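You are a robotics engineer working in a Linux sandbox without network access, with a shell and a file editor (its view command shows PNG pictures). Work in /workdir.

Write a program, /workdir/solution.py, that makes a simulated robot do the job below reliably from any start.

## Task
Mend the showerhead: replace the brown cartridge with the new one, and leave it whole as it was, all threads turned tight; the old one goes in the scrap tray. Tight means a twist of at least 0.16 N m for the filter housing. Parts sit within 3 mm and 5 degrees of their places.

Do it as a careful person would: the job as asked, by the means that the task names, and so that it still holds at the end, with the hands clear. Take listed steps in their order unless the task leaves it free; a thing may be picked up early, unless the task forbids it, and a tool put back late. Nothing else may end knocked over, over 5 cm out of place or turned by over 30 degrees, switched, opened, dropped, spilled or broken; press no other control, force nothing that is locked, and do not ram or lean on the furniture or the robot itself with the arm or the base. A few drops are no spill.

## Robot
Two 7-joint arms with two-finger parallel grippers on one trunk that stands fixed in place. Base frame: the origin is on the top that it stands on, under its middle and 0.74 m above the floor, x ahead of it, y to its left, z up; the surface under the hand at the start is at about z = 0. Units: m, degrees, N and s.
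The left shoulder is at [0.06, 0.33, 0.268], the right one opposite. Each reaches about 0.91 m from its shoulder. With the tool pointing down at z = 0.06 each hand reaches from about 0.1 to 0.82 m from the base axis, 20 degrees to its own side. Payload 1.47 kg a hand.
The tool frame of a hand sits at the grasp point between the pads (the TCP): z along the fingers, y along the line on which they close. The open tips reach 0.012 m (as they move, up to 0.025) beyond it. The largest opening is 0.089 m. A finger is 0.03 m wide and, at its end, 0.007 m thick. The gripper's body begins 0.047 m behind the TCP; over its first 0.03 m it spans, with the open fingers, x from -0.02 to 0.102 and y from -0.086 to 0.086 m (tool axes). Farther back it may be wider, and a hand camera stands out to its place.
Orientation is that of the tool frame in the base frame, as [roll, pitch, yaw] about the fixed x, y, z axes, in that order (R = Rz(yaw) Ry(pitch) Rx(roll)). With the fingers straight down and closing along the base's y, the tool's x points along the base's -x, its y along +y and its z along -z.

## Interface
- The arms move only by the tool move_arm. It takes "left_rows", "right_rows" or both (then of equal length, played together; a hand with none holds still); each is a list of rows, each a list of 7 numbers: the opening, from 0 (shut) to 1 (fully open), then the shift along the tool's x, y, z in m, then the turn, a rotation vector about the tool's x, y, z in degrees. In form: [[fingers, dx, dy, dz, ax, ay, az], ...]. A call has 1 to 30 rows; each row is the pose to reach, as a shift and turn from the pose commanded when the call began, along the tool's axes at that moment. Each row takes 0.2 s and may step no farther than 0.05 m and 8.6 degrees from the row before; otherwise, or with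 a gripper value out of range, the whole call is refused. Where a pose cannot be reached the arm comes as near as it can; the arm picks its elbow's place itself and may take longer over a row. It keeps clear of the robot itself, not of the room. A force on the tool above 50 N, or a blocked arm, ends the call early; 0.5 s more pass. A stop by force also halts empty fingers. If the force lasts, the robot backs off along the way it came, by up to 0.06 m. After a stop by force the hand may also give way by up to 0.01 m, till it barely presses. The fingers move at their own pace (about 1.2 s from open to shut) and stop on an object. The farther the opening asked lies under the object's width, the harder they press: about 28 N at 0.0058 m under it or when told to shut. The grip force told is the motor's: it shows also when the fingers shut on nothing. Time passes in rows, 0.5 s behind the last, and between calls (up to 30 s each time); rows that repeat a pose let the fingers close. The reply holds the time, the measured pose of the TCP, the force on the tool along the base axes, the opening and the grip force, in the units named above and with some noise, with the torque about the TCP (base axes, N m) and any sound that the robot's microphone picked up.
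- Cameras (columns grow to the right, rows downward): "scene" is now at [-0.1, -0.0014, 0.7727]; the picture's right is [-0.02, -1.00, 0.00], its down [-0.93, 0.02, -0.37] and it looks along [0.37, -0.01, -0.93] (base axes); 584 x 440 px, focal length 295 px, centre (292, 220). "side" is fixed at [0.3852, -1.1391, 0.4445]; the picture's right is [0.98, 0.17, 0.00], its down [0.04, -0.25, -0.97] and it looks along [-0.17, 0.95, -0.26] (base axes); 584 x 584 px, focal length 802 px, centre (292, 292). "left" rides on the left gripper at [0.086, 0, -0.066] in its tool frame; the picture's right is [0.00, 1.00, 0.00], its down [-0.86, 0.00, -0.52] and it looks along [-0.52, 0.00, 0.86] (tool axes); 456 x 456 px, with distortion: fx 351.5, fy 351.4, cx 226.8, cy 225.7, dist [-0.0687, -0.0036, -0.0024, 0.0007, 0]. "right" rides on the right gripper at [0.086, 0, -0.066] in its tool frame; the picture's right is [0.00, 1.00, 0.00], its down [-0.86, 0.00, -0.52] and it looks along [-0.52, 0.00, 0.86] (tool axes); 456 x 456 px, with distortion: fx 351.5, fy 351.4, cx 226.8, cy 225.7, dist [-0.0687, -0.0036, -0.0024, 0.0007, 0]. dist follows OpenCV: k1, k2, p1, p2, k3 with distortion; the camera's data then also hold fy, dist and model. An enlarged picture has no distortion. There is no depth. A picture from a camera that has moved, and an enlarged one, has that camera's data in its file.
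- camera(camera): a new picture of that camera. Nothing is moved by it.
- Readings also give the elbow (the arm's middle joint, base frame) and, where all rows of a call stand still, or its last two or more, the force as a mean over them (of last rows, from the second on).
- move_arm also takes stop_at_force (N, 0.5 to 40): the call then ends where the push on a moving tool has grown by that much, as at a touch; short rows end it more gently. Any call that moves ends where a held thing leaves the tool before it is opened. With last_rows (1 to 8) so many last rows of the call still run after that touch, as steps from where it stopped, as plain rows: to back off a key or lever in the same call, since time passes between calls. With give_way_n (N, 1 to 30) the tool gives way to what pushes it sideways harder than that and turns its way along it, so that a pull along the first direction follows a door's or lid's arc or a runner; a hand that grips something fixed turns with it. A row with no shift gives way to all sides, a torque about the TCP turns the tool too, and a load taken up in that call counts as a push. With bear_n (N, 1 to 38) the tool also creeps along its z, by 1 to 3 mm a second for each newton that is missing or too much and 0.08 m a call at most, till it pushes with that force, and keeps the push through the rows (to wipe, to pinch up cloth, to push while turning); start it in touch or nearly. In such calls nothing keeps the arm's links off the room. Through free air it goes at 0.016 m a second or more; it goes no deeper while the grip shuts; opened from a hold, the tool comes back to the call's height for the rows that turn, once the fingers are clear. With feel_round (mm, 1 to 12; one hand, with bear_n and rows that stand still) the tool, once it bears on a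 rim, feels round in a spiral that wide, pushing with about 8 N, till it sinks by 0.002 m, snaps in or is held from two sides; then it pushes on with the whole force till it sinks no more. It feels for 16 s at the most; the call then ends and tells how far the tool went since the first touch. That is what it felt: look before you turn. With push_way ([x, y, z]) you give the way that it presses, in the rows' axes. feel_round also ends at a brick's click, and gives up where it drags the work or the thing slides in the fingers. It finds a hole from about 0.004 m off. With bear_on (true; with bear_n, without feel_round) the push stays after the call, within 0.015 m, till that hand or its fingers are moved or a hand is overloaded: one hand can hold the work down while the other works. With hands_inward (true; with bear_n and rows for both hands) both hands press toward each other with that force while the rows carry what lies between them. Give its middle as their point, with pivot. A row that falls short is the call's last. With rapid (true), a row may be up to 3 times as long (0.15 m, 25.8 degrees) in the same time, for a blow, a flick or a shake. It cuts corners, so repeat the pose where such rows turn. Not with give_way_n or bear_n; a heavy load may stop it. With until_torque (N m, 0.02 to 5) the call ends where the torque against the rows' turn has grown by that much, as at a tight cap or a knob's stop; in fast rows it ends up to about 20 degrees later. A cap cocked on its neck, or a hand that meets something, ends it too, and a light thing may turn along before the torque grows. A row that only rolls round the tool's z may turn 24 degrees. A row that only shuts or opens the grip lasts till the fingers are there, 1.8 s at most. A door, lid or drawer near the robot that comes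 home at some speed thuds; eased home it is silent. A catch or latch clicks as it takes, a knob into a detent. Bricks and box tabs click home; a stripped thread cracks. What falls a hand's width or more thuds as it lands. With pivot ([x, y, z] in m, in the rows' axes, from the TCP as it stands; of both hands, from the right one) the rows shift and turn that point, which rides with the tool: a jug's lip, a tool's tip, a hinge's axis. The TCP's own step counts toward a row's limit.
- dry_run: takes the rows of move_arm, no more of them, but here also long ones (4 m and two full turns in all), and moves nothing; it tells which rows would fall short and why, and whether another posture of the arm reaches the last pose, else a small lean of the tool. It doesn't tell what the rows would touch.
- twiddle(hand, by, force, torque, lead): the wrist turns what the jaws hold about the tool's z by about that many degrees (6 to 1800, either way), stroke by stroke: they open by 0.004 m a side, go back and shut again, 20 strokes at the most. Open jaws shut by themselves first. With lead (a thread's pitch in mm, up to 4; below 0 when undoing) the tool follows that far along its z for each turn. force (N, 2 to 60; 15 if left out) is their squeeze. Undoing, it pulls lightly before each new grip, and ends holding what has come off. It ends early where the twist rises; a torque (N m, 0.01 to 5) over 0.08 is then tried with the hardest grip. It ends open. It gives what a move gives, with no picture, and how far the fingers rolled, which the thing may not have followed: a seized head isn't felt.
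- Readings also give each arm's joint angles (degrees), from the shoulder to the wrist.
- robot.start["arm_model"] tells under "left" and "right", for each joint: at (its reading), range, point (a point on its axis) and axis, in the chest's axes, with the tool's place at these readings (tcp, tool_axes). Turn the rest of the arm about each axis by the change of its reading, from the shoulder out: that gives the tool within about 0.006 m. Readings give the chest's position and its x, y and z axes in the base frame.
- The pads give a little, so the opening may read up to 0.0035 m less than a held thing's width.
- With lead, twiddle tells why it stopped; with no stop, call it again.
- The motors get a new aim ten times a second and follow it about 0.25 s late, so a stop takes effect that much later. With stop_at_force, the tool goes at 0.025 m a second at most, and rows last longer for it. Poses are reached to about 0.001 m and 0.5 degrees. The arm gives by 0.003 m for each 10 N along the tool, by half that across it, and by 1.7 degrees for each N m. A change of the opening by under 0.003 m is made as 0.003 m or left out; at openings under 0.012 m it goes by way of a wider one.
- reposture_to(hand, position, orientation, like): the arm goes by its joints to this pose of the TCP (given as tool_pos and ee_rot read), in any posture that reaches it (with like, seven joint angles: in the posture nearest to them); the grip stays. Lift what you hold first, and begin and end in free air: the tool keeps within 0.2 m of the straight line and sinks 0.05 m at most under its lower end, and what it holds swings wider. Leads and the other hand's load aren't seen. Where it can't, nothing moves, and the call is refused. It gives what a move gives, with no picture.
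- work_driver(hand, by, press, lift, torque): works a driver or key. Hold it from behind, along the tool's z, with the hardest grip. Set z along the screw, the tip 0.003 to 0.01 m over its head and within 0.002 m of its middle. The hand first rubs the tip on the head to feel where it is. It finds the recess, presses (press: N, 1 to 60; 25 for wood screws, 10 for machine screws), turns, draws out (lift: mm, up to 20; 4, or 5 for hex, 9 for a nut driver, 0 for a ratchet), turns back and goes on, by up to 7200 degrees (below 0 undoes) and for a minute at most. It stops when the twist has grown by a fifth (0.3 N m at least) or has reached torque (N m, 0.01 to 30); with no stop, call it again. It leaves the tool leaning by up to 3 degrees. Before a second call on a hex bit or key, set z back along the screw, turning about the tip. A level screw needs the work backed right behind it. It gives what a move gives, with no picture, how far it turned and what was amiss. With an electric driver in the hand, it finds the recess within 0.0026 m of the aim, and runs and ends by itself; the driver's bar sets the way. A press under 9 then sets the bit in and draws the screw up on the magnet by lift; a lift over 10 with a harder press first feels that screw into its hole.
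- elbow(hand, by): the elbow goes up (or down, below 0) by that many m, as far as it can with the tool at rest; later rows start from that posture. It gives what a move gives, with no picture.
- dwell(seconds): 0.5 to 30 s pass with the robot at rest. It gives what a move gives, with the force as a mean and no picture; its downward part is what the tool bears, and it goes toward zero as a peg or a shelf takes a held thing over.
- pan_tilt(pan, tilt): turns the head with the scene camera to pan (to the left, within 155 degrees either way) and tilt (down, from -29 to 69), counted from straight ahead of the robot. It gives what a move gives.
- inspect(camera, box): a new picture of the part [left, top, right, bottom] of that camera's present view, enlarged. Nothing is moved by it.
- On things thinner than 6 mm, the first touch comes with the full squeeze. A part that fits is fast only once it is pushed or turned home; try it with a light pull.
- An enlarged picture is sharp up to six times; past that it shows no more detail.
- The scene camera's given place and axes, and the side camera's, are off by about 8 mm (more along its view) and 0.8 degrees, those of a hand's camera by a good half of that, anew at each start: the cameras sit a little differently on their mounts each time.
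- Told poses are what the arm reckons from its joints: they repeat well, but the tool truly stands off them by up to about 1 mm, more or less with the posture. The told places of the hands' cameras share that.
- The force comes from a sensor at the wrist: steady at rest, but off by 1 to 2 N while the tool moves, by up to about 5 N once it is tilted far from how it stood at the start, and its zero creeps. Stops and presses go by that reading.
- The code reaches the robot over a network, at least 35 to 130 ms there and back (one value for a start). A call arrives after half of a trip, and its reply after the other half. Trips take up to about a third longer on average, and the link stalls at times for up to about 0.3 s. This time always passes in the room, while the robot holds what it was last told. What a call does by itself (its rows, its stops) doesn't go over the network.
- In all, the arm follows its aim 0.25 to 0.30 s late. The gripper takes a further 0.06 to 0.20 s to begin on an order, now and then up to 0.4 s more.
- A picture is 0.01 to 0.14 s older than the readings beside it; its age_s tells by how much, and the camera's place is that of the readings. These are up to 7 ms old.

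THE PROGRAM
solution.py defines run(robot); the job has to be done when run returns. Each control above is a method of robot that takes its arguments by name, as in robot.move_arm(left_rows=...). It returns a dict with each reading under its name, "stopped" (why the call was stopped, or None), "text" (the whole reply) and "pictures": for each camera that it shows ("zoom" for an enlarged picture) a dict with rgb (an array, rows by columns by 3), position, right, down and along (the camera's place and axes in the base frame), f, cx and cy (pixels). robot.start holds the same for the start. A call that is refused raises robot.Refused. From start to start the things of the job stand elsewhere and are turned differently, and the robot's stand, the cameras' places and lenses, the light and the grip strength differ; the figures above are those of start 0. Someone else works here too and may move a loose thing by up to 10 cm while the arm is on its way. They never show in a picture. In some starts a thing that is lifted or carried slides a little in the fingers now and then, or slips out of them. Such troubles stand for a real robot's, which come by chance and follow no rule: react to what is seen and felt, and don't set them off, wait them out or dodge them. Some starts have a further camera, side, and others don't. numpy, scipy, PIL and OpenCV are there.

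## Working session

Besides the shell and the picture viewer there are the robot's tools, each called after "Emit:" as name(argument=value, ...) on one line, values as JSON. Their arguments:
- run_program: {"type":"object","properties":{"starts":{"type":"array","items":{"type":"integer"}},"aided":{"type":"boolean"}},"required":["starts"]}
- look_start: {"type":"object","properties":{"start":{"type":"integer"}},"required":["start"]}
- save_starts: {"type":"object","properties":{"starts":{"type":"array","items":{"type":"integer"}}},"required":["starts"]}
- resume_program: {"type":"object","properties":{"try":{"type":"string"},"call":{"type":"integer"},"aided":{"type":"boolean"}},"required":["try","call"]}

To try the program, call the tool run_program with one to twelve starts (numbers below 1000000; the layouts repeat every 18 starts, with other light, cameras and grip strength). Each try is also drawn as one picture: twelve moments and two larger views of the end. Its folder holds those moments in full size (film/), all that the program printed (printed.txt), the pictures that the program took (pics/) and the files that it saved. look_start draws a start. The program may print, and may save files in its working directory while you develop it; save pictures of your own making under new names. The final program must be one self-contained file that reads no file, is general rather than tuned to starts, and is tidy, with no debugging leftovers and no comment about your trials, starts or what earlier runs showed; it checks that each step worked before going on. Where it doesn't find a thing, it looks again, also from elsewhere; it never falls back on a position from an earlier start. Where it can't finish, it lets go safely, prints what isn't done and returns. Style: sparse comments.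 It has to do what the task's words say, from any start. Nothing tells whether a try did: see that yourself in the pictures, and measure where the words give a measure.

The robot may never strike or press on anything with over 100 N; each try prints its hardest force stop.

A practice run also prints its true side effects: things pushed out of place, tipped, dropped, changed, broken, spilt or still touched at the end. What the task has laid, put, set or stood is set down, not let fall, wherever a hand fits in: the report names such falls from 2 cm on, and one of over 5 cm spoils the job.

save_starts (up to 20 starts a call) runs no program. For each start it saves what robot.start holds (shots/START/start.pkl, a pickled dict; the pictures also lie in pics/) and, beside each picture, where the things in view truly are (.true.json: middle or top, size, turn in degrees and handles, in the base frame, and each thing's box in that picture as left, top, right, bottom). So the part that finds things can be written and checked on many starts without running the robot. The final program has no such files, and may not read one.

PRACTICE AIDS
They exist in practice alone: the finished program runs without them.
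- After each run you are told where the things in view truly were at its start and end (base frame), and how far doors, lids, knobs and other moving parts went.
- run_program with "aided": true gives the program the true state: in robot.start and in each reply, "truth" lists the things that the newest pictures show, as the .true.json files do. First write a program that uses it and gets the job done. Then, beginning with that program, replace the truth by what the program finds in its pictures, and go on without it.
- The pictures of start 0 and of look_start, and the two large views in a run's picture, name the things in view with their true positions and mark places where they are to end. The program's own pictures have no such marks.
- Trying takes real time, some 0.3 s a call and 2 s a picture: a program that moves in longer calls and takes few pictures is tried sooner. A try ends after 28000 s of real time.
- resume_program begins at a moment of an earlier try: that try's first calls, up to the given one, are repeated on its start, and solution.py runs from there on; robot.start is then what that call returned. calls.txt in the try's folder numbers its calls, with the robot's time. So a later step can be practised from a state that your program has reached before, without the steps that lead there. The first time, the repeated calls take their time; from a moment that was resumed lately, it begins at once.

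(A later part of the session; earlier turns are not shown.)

```bash
cd /workdir && ls && ls src dev tmp data | head -100 && cat src/a_kin.py
```

```text
data
dev
pics
runs
shots
solution.py
src
start0
tmp
data:
pans0.pkl
pans1.pkl
pans10.pkl
pans11.pkl
pans12.pkl
pans13.pkl
pans14.pkl
pans15.pkl
pans16.pkl
pans17.pkl
pans2.pkl
pans3.pkl
pans4.pkl
pans5.pkl
pans6.pkl
pans7.pkl
pans8.pkl
pans9.pkl

dev:
body.py
e1.py
e10.py
e11.py
e12.py
e13.py
e14.py
e15.py
e2.py
e3.py
e4.py
e5.py
e6.py
e7.py
e8.py
e9.py
elib.py
k2.py
kin.py
lay.py
survey.py

src:
a_kin.py
b_view.py
d_plan.py

tmp:
an.py
an2.py
chroma.py
gen.py
h.py
m_scene_0.png
m_scene_1.png
m_scene_2.png
m_side_0.png
m_side_1.png
m_side_2.png
mont.py
ortho.py
ov.py
q.py
t.png
t.py
t_room.py
tile.py
"""Replace the showerhead's brown cartridge with the new one and put the old one in the scrap tray."""
import math

import cv2
import numpy as np
from scipy import ndimage
from scipy.sparse.csgraph import dijkstra
from scipy.spatial.transform import Rotation


class Trouble(Exception):
    """A step did not go as planned."""


# ---------------------------------------------------------------- geometry
# A pose is [x, y, z, yaw, tilt]: the TCP, the heading of the hand camera's side and the wrist's lean that way.

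def spin(axis, deg):
    a = np.radians(np.asarray(deg, float))
    i, j = (axis + 1) % 3, (axis + 2) % 3
    R = np.zeros(a.shape + (3, 3))
    R[..., axis, axis] = 1
    R[..., i, i] = R[..., j, j] = np.cos(a)
    R[..., j, i] = np.sin(a)
    R[..., i, j] = -R[..., j, i]
    return R


def apply(R, v):
    return (R @ np.asarray(v, float)[..., None])[..., 0]


def flip(R):
    return np.swapaxes(R, -1, -2)


def length(v):
    return np.sqrt((np.asarray(v) ** 2).sum(-1))


def unit(v):
    return v / np.maximum(length(v), 1e-9)[..., None]


def wrap(deg):
    return (deg + 180) % 360 - 180


def heading(deg):
    return np.stack([np.cos(np.radians(deg)), np.sin(np.radians(deg))], -1)


def at_height(xy, z):
    xy = np.asarray(xy, float)
    shape = np.broadcast_shapes(xy.shape[:-1], np.shape(z))
    return np.concatenate([np.broadcast_to(xy, shape + (2,)), np.broadcast_to(z, shape)[..., None]], -1)


def attitude(pose):
    return spin(2, pose[..., 3]) @ np.diag([1.0, -1, -1]) @ spin(1, -pose[..., 4])


def between(a, b, step, turn):
    """Evenly spaced poses after a, up to b."""
    d = np.asarray(b, float) - a
    count = max(1, math.ceil(max(length(d[..., :3]).max() / step, length(d[..., 3:]).max() / turn)))
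    return [a + d * (i + 1) / count for i in range(count)]


def beads(*capsules):
    """Balls [x, y, z, radius] that fill capsules (end, end, radius)."""
    balls = []
    for a, b, r in capsules:
        count = 1 + math.ceil(math.dist(a, b) / max(r, 0.025))
        balls += [[*p, r] for p in np.linspace(a, b, count)]
    return np.array(balls)


def gap_to(balls, others):
    """The gap from each ball to the nearest of the others."""
    p, o = balls[..., :3].reshape(-1, 3).astype(np.float32), others[:, :3].astype(np.float32)
    squares = (p * p).sum(1)[:, None] + (o * o).sum(1) - 2 * p @ o.T
    gaps = (np.sqrt(np.maximum(squares, 0)) - others[:, 3].astype(np.float32)).min(1)
    return gaps.reshape(balls.shape[:-1]) - balls[..., 3]


# ---------------------------------------------------------------- the robot's build

OPENING, PALM = 0.089, 0.047
UPPER, FORE, WRIST = np.array([0.0525, 0, 0.293]), np.array([-0.0775, 0, 0.3425]), np.array([-0.076, 0, 0.2468])
TOOL = np.diag([-1.0, -1, 1])
LINKS = {
    1: beads(((0, .075, 0), (0, .075, .11), .05), ((0, .035, .12), (0, 0, .12), .048), ((0, 0, .17), (0, 0, .17), .048)),
    2: beads(((0, 0, .22), (.026, 0, .256), .048), ((.0525, 0, .293), (.0525, -.08, .293), .047)),
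    3: beads(((-.026, -.08, .032), (-.052, -.08, .065), .045), ((-.0775, -.08, .097), (-.0775, 0, .107), .045)),
    4: beads(((0, 0, -.19), (0, 0, -.105), .044), ((0, .013, -.07), (0, .04, 0), .04)),
    5: beads(((0, 0, 0), (-.038, 0, 0), .042), ((-.076, 0, -.015), (-.076, 0, .085), .04)),
}
HAND = beads(*[((0, s * .018, -.13), (0, s * .018, -.08), .034) for s in (1, -1)],
             *[((0, s * .067, -.06), (0, s * .052, -.041), .014) for s in (1, -1)],
             ((.091, 0, -.084), (.091, 0, -.084), .021), ((-.043, 0, -.09), (-.043, 0, -.112), .022),
             *[((0, s * .04, -.016), (0, s * .038, .008), .014) for s in (1, -1)])
FINGER_BALLS = 4
PEDESTALS = [((.06, y, .03), (.06, y, .28), .05) for y in (.33, -.33)]
MAST = [((0, 0, 0), (0, 0, .04), .048), ((-.07, 0, .1), (.045, 0, .1), .03), ((0, 0, .1), (-.16, 0, .72), .03)]
TRUNK = beads(*PEDESTALS, *MAST)
TRUNK_BERTH = beads(*[(a, b, r + .022) for a, b, r in PEDESTALS], *MAST)


class Chain:
    """Kinematics of one arm, for arrays of postures."""

    def __init__(self, side, limits):
        self.side, self.limits = side, np.array(limits)
        self.sign = -1 if side == "left" else 1
        self.shoulder = np.array([0.06, -0.33 * self.sign, 0.268])
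        self.shells = {k: b * [1, self.sign, 1, 1] for k, b in LINKS.items()} | {6: HAND * [-1, -1, 1, 1]}
        self.link = np.concatenate([[k] * len(b) for k, b in self.shells.items()])

    def frames(self, q):
        R, o, turns, origins = np.eye(3), self.shoulder + np.zeros(q.shape[:-1] + (3,)), [], []
        for i in range(7):
            o = o + R @ {3: UPPER, 4: FORE, 6: WRIST}.get(i, np.zeros(3))
            R = R @ (spin(1, q[..., i]) if i % 2 else spin(2, self.sign * q[..., i]))
            turns.append(R)
            origins.append(o)
        return turns, origins

    def tool(self, q):
        turns, origins = self.frames(q)
        return origins[6], turns[6] @ TOOL

    def balls(self, q):
        turns, origins = self.frames(q)
        centres = np.concatenate([origins[k][..., None, :] + b[:, :3] @ flip(turns[k]) for k, b in self.shells.items()], -2)
        radii = np.concatenate([b[:, 3:] for b in self.shells.values()])
        return np.concatenate([centres, np.broadcast_to(radii, centres.shape[:-1] + (1,))], -1)

    def slack(self, q):
        return np.minimum(q - self.limits[:, 0], self.limits[:, 1] - q).min(-1)

    def postures(self, poses, step=6):
        """The postures that reach the poses, each with the number of its pose."""
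        q7 = np.arange(-156, 157, step, dtype=float)
        R6 = (attitude(poses) @ TOOL)[:, None] @ spin(2, -self.sign * q7)
        d = poses[:, None, :3] - R6 @ WRIST - self.shoulder
        lu, lf = length(UPPER), length(FORE)
        with np.errstate(invalid="ignore", divide="ignore"):
            q4 = np.arccos(((d * d).sum(-1) - lu ** 2 - lf ** 2) / (2 * lu * lf))
            q4 += math.atan2(UPPER[0], UPPER[2]) - math.atan2(FORE[0], FORE[2])
            bend = spin(1, np.degrees(q4))
            e1 = unit(UPPER + bend @ FORE)
            e2 = np.broadcast_to([0.0, 1, 0], e1.shape)
            e3, E1 = np.cross(e1, e2), unit(d)
            k = (E1 * R6[..., 1]).sum(-1)
            n = unit(R6[..., 1] - k[..., None] * E1)
            swivel = np.arccos(-(bend[..., 2] * e1).sum(-1) * k / ((bend[..., 2] * e3).sum(-1) * np.sqrt(1 - k * k)))
        found = []
        for way in (1, -1):
            E3 = np.cos(swivel)[..., None] * n + way * np.sin(swivel)[..., None] * np.cross(E1, n)
            S = np.stack([E1, np.cross(E3, E1), E3], -1) @ np.stack([e1, e2, e3], -2)
            M = flip(S @ bend) @ R6
            for lean in (1, -1):
                found.append(np.degrees(np.stack([
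                    self.sign * np.arctan2(lean * S[..., 1, 2], lean * S[..., 0, 2]),
                    lean * np.arccos(np.clip(S[..., 2, 2], -1, 1)),
                    self.sign * np.arctan2(lean * S[..., 2, 1], -lean * S[..., 2, 0]), q4,
                    self.sign * np.arctan2(-M[..., 0, 1], M[..., 1, 1]), np.arctan2(-M[..., 2, 0], M[..., 2, 2]),
                    np.radians(q7) + 0 * q4], -1)))
        q = np.concatenate(found, 1)
        usable = self.slack(q) > 10
        return q[usable], np.nonzero(usable)[0]

    def follow(self, q, pose):
        """The posture that a short straight move to the pose ends in."""
        p, R = pose[..., :3], attitude(pose)
        for _ in range(2):
            turns, origins = self.frames(q)
            axes = np.stack([turns[i][..., 1] if i % 2 else self.sign * turns[i][..., 2] for i in range(7)], -2)
            J = flip(np.concatenate([np.cross(axes, origins[6][..., None, :] - np.stack(origins, -2)), axes], -1))
            error = np.concatenate([p - origins[6], 0.5 * np.cross(flip(turns[6] @ TOOL), flip(R)).sum(-2)], -1)
            q = q + np.degrees(apply(flip(J), np.linalg.solve(J @ flip(J) + 1e-5 * np.eye(6), error[..., None])[..., 0]))
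        return q


class Arm(Chain):
    """One arm of the robot, with the pose that it was last told."""

    def __init__(self, robot, readings, side):
        super().__init__(side, robot.start["arm_model"][side]["range"])
        self.robot, self.readings = robot, readings
        self.opening, self.pose, self.zero = OPENING, np.zeros(5), np.zeros(3)
        self.sync()

    def read(self, name):
        return np.array(self.readings[f"{self.side}_{name}"])

    @property
    def q(self):
        return self.read("joint angles")

    @property
    def place(self):
        return self.read("tool_pos")

    @property
    def turn(self):
        return Rotation.from_euler("xyz", self.read("ee_rot"), degrees=True).as_matrix()

    @property
    def force(self):
        return self.read("force") - self.zero

    def call(self, control, **arguments):
        try:
            reply = getattr(self.robot, control)(**arguments)
        except self.robot.Refused as refusal:
            raise Trouble(f"{control} was refused: {refusal}") from None
        self.readings.update(reply)
        return reply

    def tare(self):
        self.call("dwell", seconds=0.6)
        self.zero = self.read("mean force")

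    def sync(self):
        self.aim = self.turn
        yaw = math.degrees(math.atan2(self.aim[0, 1], -self.aim[1, 1]))
        tilt = math.degrees(math.atan2(-self.aim[2, 0], -self.aim[2, 2]))
        place = self.place - self.force * [0.00015, 0.00015, 0.0003]
        self.pose = np.array([*place, self.pose[3] + wrap(yaw - self.pose[3]), tilt])

    def go(self, goal, step=0.025, turn=8.0, **guard):
        """Move in a straight line. Tells whether the hand got there without a stop."""
        poses = between(self.pose, goal, step, turn)
        batch = int(160 / max(turn, 8))
        for i in range(0, len(poses), batch):
            rows = [[self.opening / OPENING, *(self.aim.T @ (p[:3] - self.pose[:3])).tolist(),
                     *Rotation.from_matrix(self.aim.T @ attitude(p)).as_rotvec(degrees=True).tolist()]
                    for p in poses[i:i + batch]]
            reply = self.call("move_arm", **{f"{self.side}_rows": rows}, **guard)
            self.pose = poses[i:i + batch][-1]
            self.aim = attitude(self.pose)
            if reply["stopped"] or "short" in reply["text"]:
                self.sync()
                return False
        return True

    def shift(self, x=0.0, y=0.0, z=0.0, yaw=0.0, **options):
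        return self.go(self.pose + [x, y, z, yaw, 0], **options)

    def grip(self, opening):
        """Drive the fingers to an opening; gives the gap that they come to."""
        self.opening = opening
        self.call("move_arm", **{f"{self.side}_rows": [[opening / OPENING, 0, 0, 0, 0, 0, 0]] * 2})
        return float(self.read("finger_gap"))

    def repose(self, q):
        place, turn = self.tool(q)
        angles = Rotation.from_matrix(turn).as_euler("xyz", degrees=True)
        reply = self.call("reposture_to", hand=self.side, position=place.tolist(), orientation=angles.tolist(), like=q.tolist())
        self.zero = self.read("force")
        self.sync()
        if reply["stopped"]:
            raise Trouble(f"the {self.side} arm was stopped: {reply['stopped']}")
```

```bash
cd /workdir && cat src/b_view.py
```

```text
# ---------------------------------------------------------------- seeing

class View:
    """A picture with its camera's place, and what of it the robot hides."""

    def __init__(self, name, picture, body):
        self.name = name
        self.lens = np.array([[picture["f"], 0, picture["cx"]], [0, picture.get("fy", picture["f"]), picture["cy"]], [0, 0, 1]])
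        self.place = np.array(picture["position"], float)
        self.axes = np.array([picture["right"], picture["down"], picture["along"]], float)
        self.rgb = np.asarray(picture["rgb"], np.float32)
        if picture.get("dist") is not None:
            self.rgb = cv2.undistort(self.rgb, self.lens, np.array(picture["dist"], float))
        logs = np.log(cv2.GaussianBlur(self.rgb, (0, 0), 1.2) + 6)
        red, green, blue = np.moveaxis(logs, -1, 0)
        self.tone = np.dstack([blue - red, 2 * green - red - blue, logs.mean(-1)])
        self.hidden = np.zeros(red.shape, np.float32)
        pixels, depths = self.project(body[:, :3])
        for (u, v), depth, radius in zip(pixels, depths, body[:, 3]):
            if depth > 0.13:
                cv2.circle(self.hidden, (int(u), int(v)), int(self.lens[0, 0] * radius / depth), 1, -1)
        self.table = None

    def project(self, points):
        p = (points - self.place) @ (self.lens @ self.axes).T
        depth = p[..., 2]
        return np.where(depth[..., None] > 0.02, p[..., :2] / np.maximum(depth, 0.02)[..., None], -1e4), depth

    def sample(self, image, points, outside=0.0):
        pixels = self.project(points)[0].reshape(-1, 2).astype(np.float32)
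        padded = np.resize(pixels, (len(pixels) // 1000 + 1, 1000, 2))
        values = cv2.remap(image, padded, None, cv2.INTER_LINEAR, borderValue=(outside,) * 4)
        return values.reshape(-1, *image.shape[2:])[:len(pixels)].reshape(points.shape[:-1] + image.shape[2:])

    def shows(self, points):
        return self.sample(self.hidden, points, 1.0) < 0.5

    def mark_table(self, tone):
        """Mark the pixels that have the table's tone; tint is each pixel's difference from it."""
        self.tint = self.tone - np.float32(tone)
        alike = (length(self.tint[..., :2]) < 0.11) & (self.tint[..., 2] > -0.8) & (self.tint[..., 2] < 0.55)
        self.table = cv2.morphologyEx(np.float32(alike), cv2.MORPH_OPEN, np.ones((3, 3)))


CELL, TALLEST = 0.01, 0.28
GRID = np.stack(np.meshgrid(np.arange(-0.8, 1.0, CELL), np.arange(-1.1, 1.1, CELL), indexing="ij"), -1)
LEVELS = np.arange(0, 0.42, CELL)


class Room:
    """The table, the walls round it and how high the unknown things on it may be."""

    def __init__(self, views):
        self.bound = np.full(GRID.shape[:2], TALLEST)
        self.looks = np.zeros(GRID.shape[:2])
        self.top = np.ones(GRID.shape[:2], bool)
        for view in views:
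            self.carve(view)
        labels, _ = ndimage.label(ndimage.binary_opening(self.bound == 0, iterations=2))
        sizes = np.bincount(labels.ravel())
        centre, size, angle = cv2.minAreaRect(np.float32(GRID[(labels > 0) & (sizes[labels] > 0.05 * sizes[1:].max())]))
        if size[0] < size[1]:
            size, angle = size[::-1], angle + 90
        self.normals = heading(angle + np.array([90, 270, 0, 180]))
        self.edges = self.normals @ centre + np.repeat(size[::-1], 2) / 2 + CELL / 2
        beyond = GRID @ self.normals.T - self.edges
        self.top = (beyond < 0).all(-1)
        # The floor, unlike the wall, is strongly tinted; it lies beyond the open one of the long edges.
        tints = []
        for edge in (0, 1):
            strip = at_height(GRID[(abs(beyond[..., edge] - 0.1) < 0.05) & (beyond[..., 2:] < -0.2).all(-1)], 0)
            seen = np.concatenate([length(v.sample(v.tint, strip)[v.shows(strip), :2]) for v in views])
            tints.append(np.median(seen) if len(seen) else 0)
        self.front = int(np.argmax(tints))
        self.walls = self.edges + [0, 0, 0.04, 0.04]
        self.walls[self.front] += 0.4
        self.apron = (beyond[..., self.front] > -0.02) & (beyond[..., 2:] < 0).all(-1)
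        self.settle([])

    def carve(self, view):
        """Whatever lies before a pixel of bare table is air."""
        berth = 7 if view.name == "scene" else 5
        bare = cv2.erode(view.table * (1 - view.hidden), np.ones((berth, berth)), borderValue=0)
        cells = self.top & (self.bound > 0)
        points = at_height(GRID[cells][:, None], LEVELS[LEVELS < TALLEST])
        air = view.sample(bare, points) > 0.9
        self.bound[cells] = np.minimum(self.bound[cells], np.where(air, points[..., 2], TALLEST).min(1))

    def settle(self, posts):
        """Work out the distance to the unknown things; what the posts (x, y, radius, top) explain is left out."""
        self.height = np.where(self.apron, 0, np.where(self.top, self.bound, TALLEST))
        for x, y, radius, top in posts:
            away = length(GRID - [x, y]) - radius
            self.height[(away < 0.015) | (away < 0.05) & (self.height < top + 0.03)] = 0
        for (x, y, _), _, radius in PEDESTALS + MAST[:2]:
            self.height[length(GRID - [x, y]) < radius + 0.04] = 0
        self.height[~ndimage.binary_opening(self.height > 0, np.ones((2, 2)))] = 0
        self.height = ndimage.grey_closing(self.height, 3)
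        self.distance = ndimage.distance_transform_edt(LEVELS >= self.height[..., None] - 1e-6, CELL) - CELL / 2
        self.space = ndimage.distance_transform_edt(self.top & (self.height == 0), CELL)

    def gaps(self, balls):
        """The gap from each ball to the unknown things, the walls and the shelf over the table."""
        x, y, z, radius = np.moveaxis(balls, -1, 0)
        index = [(x - GRID[0, 0, 0]) / CELL, (y - GRID[0, 0, 1]) / CELL, z / CELL]
        things = ndimage.map_coordinates(self.distance, index, order=1, mode="nearest") + np.maximum(z - LEVELS[-1], 0)
        walls = self.walls - balls[..., :2] @ self.normals.T
        back = walls[..., 1 - self.front]
        shelf = np.hypot(np.maximum(back - 0.15, 0), np.maximum(np.where(back < 0.08, 0.57, 0.63) - z, 0))
        return np.minimum(np.minimum(things, shelf), walls.min(-1)) - radius
```

```bash
cd /workdir && cat src/d_plan.py dev/survey.py dev/lay.py
```

```text
# ---------------------------------------------------------------- planning

class Planner:
    """Finds postures and ways that keep clear of the robot, the room and the parts."""

    def __init__(self, arms, room, parts):
        self.arms, self.room, self.parts = arms, room, parts
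        self.random = np.random.default_rng(0)
        self.stock = {arm: self.airy_postures(arm) for arm in arms}

    def other(self, arm):
        return self.arms[arm is self.arms[0]]

    def airy_postures(self, arm):
        way, reach, z, yaw, tilt = self.random.uniform([-150, 0.2, 0.22, 0, -35], [150, 0.6, 0.42, 360, 15], (1500, 5)).T
        poses = np.column_stack([arm.shoulder[:2] + heading(way) * reach[:, None], z, yaw, tilt])
        q = arm.postures(poses, 24)[0]
        q = q[(arm.slack(q) > 18) & (arm.frames(q)[1][3][:, 2] > 0.36)]
        q = self.random.permutation(q)[:6000]
        return q[self.margin(arm, q, alone=True) > 0.01]

    def margin(self, arm, q, skip=(), load=None, alone=False):
        """By how much the postures are clearer than they need be. alone leaves out the other arm."""
        balls = arm.balls(q)
        worst = (balls[..., :-FINGER_BALLS, 2] - balls[..., :-FINGER_BALLS, 3]).min(-1) + 0.012 * (balls[..., -1, 2] < 0.06) - 0.006
        worst = np.where(worst > 0, np.inf, worst)
        far, near = balls[..., arm.link >= 5, :], balls[..., arm.link <= 2, :]
        own = length(far[..., None, :3] - near[..., None, :, :3]) - far[..., None, 3] - near[..., None, :, 3]
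        worst = np.minimum(worst, own.min((-1, -2)) - 0.018)
        moving = balls[..., arm.link >= 2, :]
        if load is not None:
            place, turn = arm.tool(q)
            carried = at_height(np.zeros(2), np.zeros(q.shape[:-1] + (len(load),)))
            carried = np.concatenate([place[..., None, :] + load[:, :3] @ flip(turn), carried[..., :1] + load[:, 3:]], -1)
            moving = np.concatenate([moving, carried], -2)
        worst = np.minimum(worst, gap_to(moving, TRUNK_BERTH).min(-1) - 0.008)
        worst = np.minimum(worst, self.room.gaps(moving).min(-1) - 0.012)
        worst = np.minimum(worst, self.room.gaps(balls[..., arm.link == 1, :]).min(-1) + 0.01)
        for x, y, radius, top in self.posts(skip):
            aside, above = length(moving[..., :2] - [x, y]) - radius, moving[..., 2] - top
            gaps = np.hypot(np.maximum(aside, 0), np.maximum(above, 0)) - moving[..., 3]
            worst = np.minimum(worst, gaps.min(-1) - 0.008)
        other = self.other(arm)
        body = np.array([[*other.shoulder + [0, 0, 0.04], 0.06]]) if alone else other.balls(other.q)
        return np.minimum(worst, gap_to(balls, body).min(-1) - 0.022)

    def posts(self, skip=()):
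        return [post for part in self.parts if part not in skip for post in part.posts()]

    def route(self, arm, goal):
        """Postures by which the empty hand gets to the goal, in straight lines of the joints."""
        ends = np.array([arm.q, goal])
        stock = self.stock[arm]
        stock = stock[np.argsort(length(stock[:, None] - ends).sum(1))]
        stock = np.concatenate([stock[:300], self.random.permutation(stock[300:])[:200]])
        strewn = np.linspace(*ends, 300) + self.random.normal(0, 18, (300, 7))
        nodes = np.concatenate([stock, strewn[arm.slack(strewn) > 14]])
        nodes = np.concatenate([ends, nodes[self.margin(arm, nodes) > 0.025]])
        cost = (length(nodes[:, None] - nodes) + 1) ** 1.2 + 150
        least, sound = self.margin(arm, ends) - 0.003, set()
        for _ in range(700):
            before = dijkstra(cost, indices=1, return_predecessors=True)[1]
            if before[0] < 0:
                break
            way = [0]
            while way[-1] != 1:
                way.append(before[way[-1]])
            for leg in zip(way, way[1:]):
                if leg not in sound:
                    a, b = nodes[list(leg)]
                    q = np.linspace(a, b, 2 + int(abs(b - a).max() / 3))
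                    needed = np.minimum((least + 0.0003 * length(q[:, None] - ends)).min(1), 0.018)
                    if (self.margin(arm, q) < needed).any():
                        cost[leg] = cost[leg[::-1]] = 0
                        break
                    sound.add(leg)
            else:
                return nodes[way]
        return None

    def travel(self, arm, goal):
        way = self.route(arm, goal)
        if way is None:
            return False
        for a, b in zip(way, way[1:]):
            for q in np.linspace(a, b, 2 + int(abs(b - a).max() / 35))[1:]:
                arm.repose(q)
        return True
import pickle,time
def run(robot):
    rd=dict(robot.start); arms=[Arm(robot,rd,s) for s in('left','right')]; log=[]
    def snap(name):
        r=robot.camera(camera=name); rd.update(r); body=np.vstack([TRUNK]+[a.balls(a.q) for a in arms])
        log.append((name,r['pictures'][name],{k:v for k,v in rd.items() if k!='pictures'})); return View(name,r['pictures'][name],body)
    V=[]
    for pan in(75,150,-150,-75,0):
        robot.pan_tilt(pan=pan,tilt=69); V.append(snap('scene'))
    P=at_height(GRID[(abs(GRID[...,0]-0.1)<0.12)&(abs(GRID[...,1])<0.3)],0)
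    tone=np.median(np.concatenate([v.sample(v.tone,P)[v.shows(P)] for v in V]),0)
    for v in V: v.mark_table(tone)
    room=Room(V); t0=time.process_time(); pl=Planner(arms,room,[]); print('stock',[len(v) for v in pl.stock.values()],time.process_time()-t0)
    for a in arms:
        m=pl.margin(a,a.q); up=a.pose.copy(); up[2]=max(up[2],0.325); q=a.q
        for p in between(a.pose,up,0.02,8): q=a.follow(q,p)
        print(a.side,m.round(3),pl.margin(a,q).round(3))
        if pl.margin(a,q)>m: a.go(up)
    zone=room.top&(GRID[...,0]>-0.06)&(GRID[...,0]<0.46)&(abs(GRID[...,1])<0.68); zone[::3]=zone[1::3]=False; zone[:,::3]=zone[:,1::3]=False
    cells=at_height(GRID[zone],0.02); want=np.ones(len(cells))
    for it in range(7):
        best=[]; t0=time.process_time()
        for a in arms:
            q=pl.stock[a]; q=q[np.argsort(length(q-a.q))[:900]]; q=q[pl.margin(a,q)>0.025][:400]
            p,R=a.tool(q); eye=p+R@[0.086,0,-0.066]; d=cells-eye[:,None]; u=unit(d); t=u@R
            depth=t@[-0.52,0,0.86]; dn=t@[-0.86,0,-0.52]/np.maximum(depth,1e-3); rt=t[...,1]/np.maximum(depth,1e-3)
            vis=(abs(dn)<0.58)&(abs(rt)<0.58)&((dn<0.1)|(abs(rt)<0.3))
            for b in TRUNK[::2]:
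                w=b[:3]-eye; s=np.clip((u*w[:,None]).sum(-1),0,length(d)); vis&=length(u*s[...,None]-w[:,None])>b[3]+0.01
            val=vis*u[...,2]**2; gain=val@(want*np.where(room.height[zone]>0,2.5,1))/(1+length(q-a.q)/400)
            best+=[(gain[i],a,q[i],val[i]) for i in np.argsort(-gain)[:3]]
        for g,a,q,val in sorted(best,key=lambda b:-b[0]):
            t1=time.process_time()
            if pl.travel(a,q): break
            print('no route')
        print(it,a.side,round(g),a.pose.round(2),(a.q-q).round(),'t %.1f %.1f'%(t1-t0,time.process_time()-t1))
        v=snap(a.side); P=at_height(GRID[room.space>0.03],0); v.mark_table(np.median(v.sample(v.tone,P)[v.shows(P)],0)); room.carve(v); room.settle([]); want*=1-0.8*val
    snap('scene')
    pickle.dump((dict(robot.start),log),open('survey.pkl','wb'))
LAY= {0: {'spray head': [0.208, -0.071], 'new cartridge': [0.134, -0.234], 'scrap tray': [0.171, 0.155]}, 1: {'spray head': [0.159, -0.202], 'new cartridge': [0.246, -0.527], 'scrap tray': [0.171, 0.067]}, 2: {'spray head': [0.155, 0.225], 'new cartridge': [0.247, 0.025], 'scrap tray': [0.226, 0.478]}, 3: {'spray head': [0.109, -0.151], 'new cartridge': [0.254, -0.403], 'scrap tray': [0.211, 0.051]}, 4: {'spray head': [0.198, 0.268], 'new cartridge': [0.098, 0.121], 'scrap tray': [0.095, 0.516]}, 5: {'spray head': [0.049, 0.172], 'new cartridge': [0.154, 0.02], 'scrap tray': [0.29, 0.368]}, 6: {'spray head': [0.181, -0.111], 'new cartridge': [0.183, -0.36], 'scrap tray': [0.125, 0.106]}, 7: {'spray head': [0.128, 0.04], 'new cartridge': [0.046, 0.152], 'scrap tray': [0.079, -0.189]}, 8: {'spray head': [0.112, 0.174], 'new cartridge': [0.105, -0.004], 'scrap tray': [0.267, 0.385]}, 9: {'spray head': [0.157, -0.002], 'new cartridge': [0.073, 0.169], 'scrap tray':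 [0.034, -0.188]}, 10: {'spray head': [0.187, 0.247], 'new cartridge': [0.276, 0.002], 'scrap tray': [0.21, 0.478]}, 11: {'spray head': [0.161, -0.027], 'new cartridge': [0.182, -0.245], 'scrap tray': [0.227, 0.148]}, 12: {'spray head': [0.123, 0.178], 'new cartridge': [0.248, 0.201], 'scrap tray': [0.204, 0.461]}, 13: {'spray head': [0.195, -0.346], 'new cartridge': [0.2, -0.459], 'scrap tray': [0.136, -0.121]}, 14: {'spray head': [0.207, 0.291], 'new cartridge': [0.241, 0.042], 'scrap tray': [0.109, 0.541]}, 15: {'spray head': [0.169, 0.213], 'new cartridge': [0.177, -0.042], 'scrap tray': [0.103, 0.554]}, 16: {'spray head': [0.214, 0.213], 'new cartridge': [0.158, -0.033], 'scrap tray': [0.181, 0.484]}, 17: {'spray head': [0.079, 0.144], 'new cartridge': [0.216, 0.087], 'scrap tray': [0.219, 0.329]}}
```

```bash
cd /workdir && cat tmp/tile.py && cat dev/elib.py && ls runs/024_start8 runs/024_start8/pics && cat runs/024_start8/printed.txt && cat shots/0/pics/*scene*.true.json 2>/dev/null | head -80; ls shots/0 shots/0/pics
```

```text
import sys, cv2, numpy as np
out=sys.argv[1]; cols=int(sys.argv[2]); sz=int(sys.argv[3]); ims=[]
for f in sys.argv[4:]:
    im=cv2.imread(f); s=sz/max(im.shape[:2]); im=cv2.resize(im,None,fx=s,fy=s,interpolation=cv2.INTER_AREA if s<1 else cv2.INTER_CUBIC)
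    c=np.zeros((sz,sz,3),np.uint8); c[:im.shape[0],:im.shape[1]]=im[:sz,:sz]
    p=f.split('/'); cv2.putText(c,(p[1][:14]+' ' if len(p)>2 else '')+p[-1][:-4],(3,14),0,0.45,(0,255,255),1); ims.append(c)
while len(ims)%cols: ims.append(np.zeros_like(ims[0]))
cv2.imwrite(out,np.vstack([np.hstack(ims[i:i+cols]) for i in range(0,len(ims),cols)]))
import numpy as np, pickle, math
from scipy.spatial.transform import Rotation as Rot
np.set_printoptions(precision=4, suppress=True, linewidth=160)
def down(psi,tilt=0):
    c,s=math.cos(math.radians(psi)),math.sin(math.radians(psi))
    return np.array([[c,s,0],[s,-c,0],[0,0,-1.]])@Rot.from_euler('y',-tilt,degrees=True).as_matrix()
class Bot:
    def __init__(s,robot,h='left',st=None):
        s.r=robot; s.st=dict(robot.start) if st is None else st; s.h=h; s.open=min(1,s.st[h+'_finger_gap']/0.089) if s.st[h+'_grip_force']<5 else 0
        s.sync(); s.last=s.st
    def sync(s):
        s.p,s.R=s.pose(); y=s.R[:,1]; s.psi=(math.degrees(math.atan2(y[0],-y[1])))%360; s.tilt=round(math.degrees(math.asin(-s.R[2,0])))
    def call(s,name,**k):
        r=getattr(s.r,name)(**k); s.st.update(r); s.last=r; return r
    def pose(s): return np.array(s.st[s.h+'_tool_pos']),Rot.from_euler('xyz',s.st[s.h+'_ee_rot'],degrees=True).as_matrix()
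    def F(s): return np.array(s.st[s.h+'_force'])
    def row(s,a,R): return [s.open,*map(float,s.R.T@(a-s.p)),*map(float,Rot.from_matrix(s.R.T@R).as_rotvec(degrees=True))]
    def dry(s,p,psi,tilt=0): return s.r.dry_run(**{s.h+'_rows':[s.row(np.array(p),down(psi,tilt))]})['text']
    def go(s,p=None,psi=None,tilt=None,step=0.03,astep=8,z=None,**k):
        p=s.p.copy() if p is None else np.array(p,float); psi=s.psi if psi is None else psi; tilt=s.tilt if tilt is None else tilt
        if z is not None: p[2]=z
        n=max(1,int(np.ceil(max(np.linalg.norm(p-s.p)/step,math.hypot(psi-s.psi,tilt-s.tilt)/astep))))
        W=[(s.p+(p-s.p)*i/n,s.psi+(psi-s.psi)*i/n,s.tilt+(tilt-s.tilt)*i/n) for i in range(1,n+1)]
        for j in range(0,n,20):
            w=W[j:j+20]
            r=s.call('move_arm',**{s.h+'_rows':[s.row(a,down(b,t)) for a,b,t in w]},**k)
            if r['stopped'] or 'short' in r['text']:
                o=s.psi; s.sync(); s.psi+=360*round((o-s.psi)/360); return r
            s.p,s.psi,s.tilt=w[-1]; s.R=down(s.psi,s.tilt)
        return r
    def grip(s,gap):
        s.open=float(np.clip(gap/0.089,0,1)); return s.call('move_arm',**{s.h+'_rows':[[s.open,0,0,0,0,0,0]]*2})
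    def truth(s,name):
        for t in s.st['truth']:
            if t['name']==name: return t
    def say(s,tag='',names=None):
        t=s.st; h=s.h
        tr=' | '.join(f"{x['name'][:3]} {x['centre']} y{x['yaw']:.0f} t{x['tilt']}" for x in t.get('truth',[]) if 'centre' in x and x['name'][:3] in (names or ()))
        snd=[l for l in s.last['text'].split('\n') if not l.startswith(('left_','right_','chest','head pan','time_s','stopped in','taken','stops so')) and 'joints allow' not in l]
        print(tag,h[0],t[h+'_tool_pos'],'%.0f'%s.psi,'F',t[h+'_force'],'Tz',t[h+'_ft_torque'][2],'g',t[h+'_finger_gap'],round(t[h+'_grip_force']),(s.last['stopped'] or '')[:70],snd or '',tr)
    def cam(s): return s.call('camera',camera=s.h)['pictures'][s.h]
    def zoom(s,cam,p,half):
        c=s.r.start['pictures'][cam] if cam=='side' and cam in s.r.start.get('pictures',{}) else s.call('camera',camera=cam)['pictures'][cam]
        d=np.array(p)-c['position']; z=d@c['along']; u=c['cx']+c['f']*(d@c['right'])/z; v=c['cy']+c['f']*(d@c['down'])/z; w=half*c['f']/z
        H,W=c['rgb'].shape[:2]
        return s.call('inspect',camera=cam,box=[int(max(0,u-w)),int(max(0,v-w)),int(min(W,u+w)),int(min(H,v+w))])
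    def press(s,f,n=3):
        for i in range(n):
            F=s.F(); s.go(s.p+np.array([F[0]*0.00012,F[1]*0.00012,np.clip((F[2]-f)*0.00025,-0.003,0.003)]))
def q_of(b): return np.array(b.st[b.h+'_joint angles'])
def repo(b,C,q):
    p,R=C.tool(q); t0=b.st['time_s']
    r=b.call('reposture_to',hand=b.h,position=list(map(float,p)),orientation=list(map(float,Rot.from_matrix(R).as_euler('xyz',degrees=True))),like=list(map(float,q)))
    b.sync(); print('repo',b.h,q.round(0),(q_of(b)-q).round(1),((b.p-p)*1000).round(1),round(b.st['time_s']-t0,1),r['stopped'])
def nearest(b,C,p,R):
    q=C.solve(np.array(p),R,2); q=q[C.slack(q)>6]; el=C.frames(q)[1][3]
    return q[np.argmin(np.linalg.norm(q-q_of(b),axis=1)-600*el[:,2])]
runs/024_start8:
calls.txt
film
film.png
pics
printed.txt
solution.py
survey.pkl

runs/024_start8/pics:
000_left.json
000_left.png
000_right.json
000_right.png
000_scene.json
000_scene.png
000_side.json
000_side.png
002_scene.json
002_scene.png
004_scene.json
004_scene.png
006_scene.json
006_scene.png
008_scene.json
008_scene.png
010_scene.json
010_scene.png
015_left.json
015_left.png
018_left.json
018_left.png
021_left.json
021_left.png
023_left.json
023_left.png
026_left.json
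026_left.png
030_left.json
030_left.png
032_left.json
032_left.png
033_scene.json
033_scene.png
stock [2328, 242] 0.45077400700000003
left 0.046 0.046
right -0.037 -0.045
0 left 276 [ 1.7000e-01  1.5000e-01  4.0000e-01 -2.5727e+02 -1.0000e+01] [-2. -0.  1. -0.  0.  0. -1.] t 0.4 0.0
1 left 173 [ 2.1000e-01  1.8000e-01  4.2000e-01 -3.3309e+02 -3.3900e+01] [-3. -1.  1.  0.  1. -1. -2.] t 0.4 0.0
2 left 103 [ 2.8000e-01  1.8000e-01  4.1000e-01 -2.8864e+02  1.0300e+01] [-2.  0.  1. -0.  1.  0. -1.] t 0.4 0.0
3 left 67 [ 2.800e-01  1.800e-01  4.100e-01 -2.888e+02  1.020e+01] [-2.  0.  1. -0.  1.  0. -1.] t 0.4 0.0
4 left 63 [   0.31    0.4     0.39 -255.2   -33.8 ] [-6.  1.  3.  1.  1. -2. -2.] t 0.4 0.1
5 left 38 [ 1.9e-01  1.1e-01  4.1e-01 -2.9e+02  4.8e+00] [-3.  0.  2.  0.  1.  0. -1.] t 0.4 0.0
6 left 25 [ 2.800e-01  1.800e-01  4.100e-01 -2.889e+02  1.030e+01] [-2.  0.  1.  0.  1.  0. -1.] t 0.4 0.0
{"time_s": 0.0, "things": [{"name": "spray head", "centre": [0.208, -0.071, 0.028], "size": [0.11, 0.11, 0.056], "yaw": -42.0, "tilt": 0, "foot_top_z": [0.0, 0.056], "box": [291, 199, 330, 234]}, {"name": "new cartridge", "centre": [0.134, -0.234, 0.027], "size": [0.042, 0.042, 0.054], "yaw": -86.0, "tilt": 0, "foot_top_z": [0.0, 0.054], "box": [364, 227, 384, 247]}, {"name": "filter housing", "centre": [0.208, -0.071, 0.088], "size": [0.058, 0.057, 0.087], "yaw": -42.0, "tilt": 0, "foot_top_z": [0.044, 0.131], "box": [301, 190, 324, 220]}, {"name": "scrap tray", "top": [0.171, 0.155, 0.004], "size": [0.136, 0.096], "yaw": -120.0}, {"name": "leaflet", "centre": [0.475, -0.182, 0.133], "size": [0.42, 0.193, 0.265], "yaw": -101.0, "tilt": 0, "foot_top_z": [0.0, 0.265], "box": [270, 41, 450, 172]}, {"name": "pen pot", "centre": [0.365, 0.13, 0.05], "size": [0.08, 0.078, 0.1], "yaw":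 -97.0, "tilt": 0, "foot_top_z": [0.0, 0.1], "box": [221, 138, 254, 180]}]}shots/0:
pics
start.pkl

shots/0/pics:
000_left.json
000_left.png
000_left.true.json
000_right.json
000_right.png
000_right.true.json
000_scene.json
000_scene.png
000_scene.true.json
000_side.json
000_side.png
000_side.true.json
```

View /workdir/start0/pics/000_side.png

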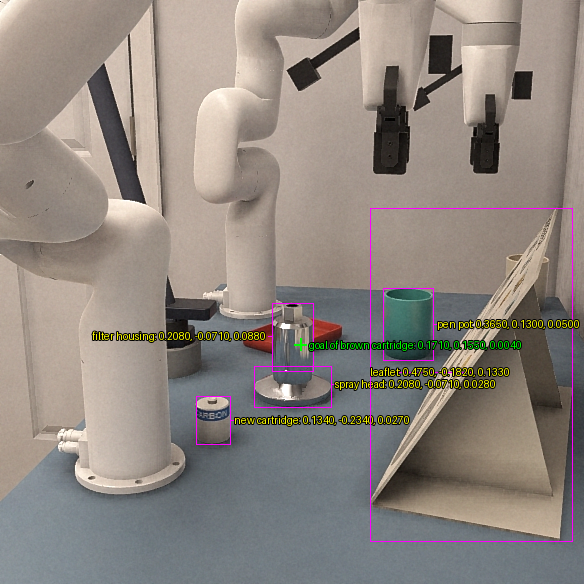

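```bash
cd /workdir && python tmp/tile.py tmp/t.png 4 400 runs/024_start8/pics/0{15,18,21,26,30}_left.png runs/024_start8/pics/033_scene.png $(ls runs/024_start13/pics/0[1-9]*_{left,right}.png | head -6)
```

```text
(no output)
```

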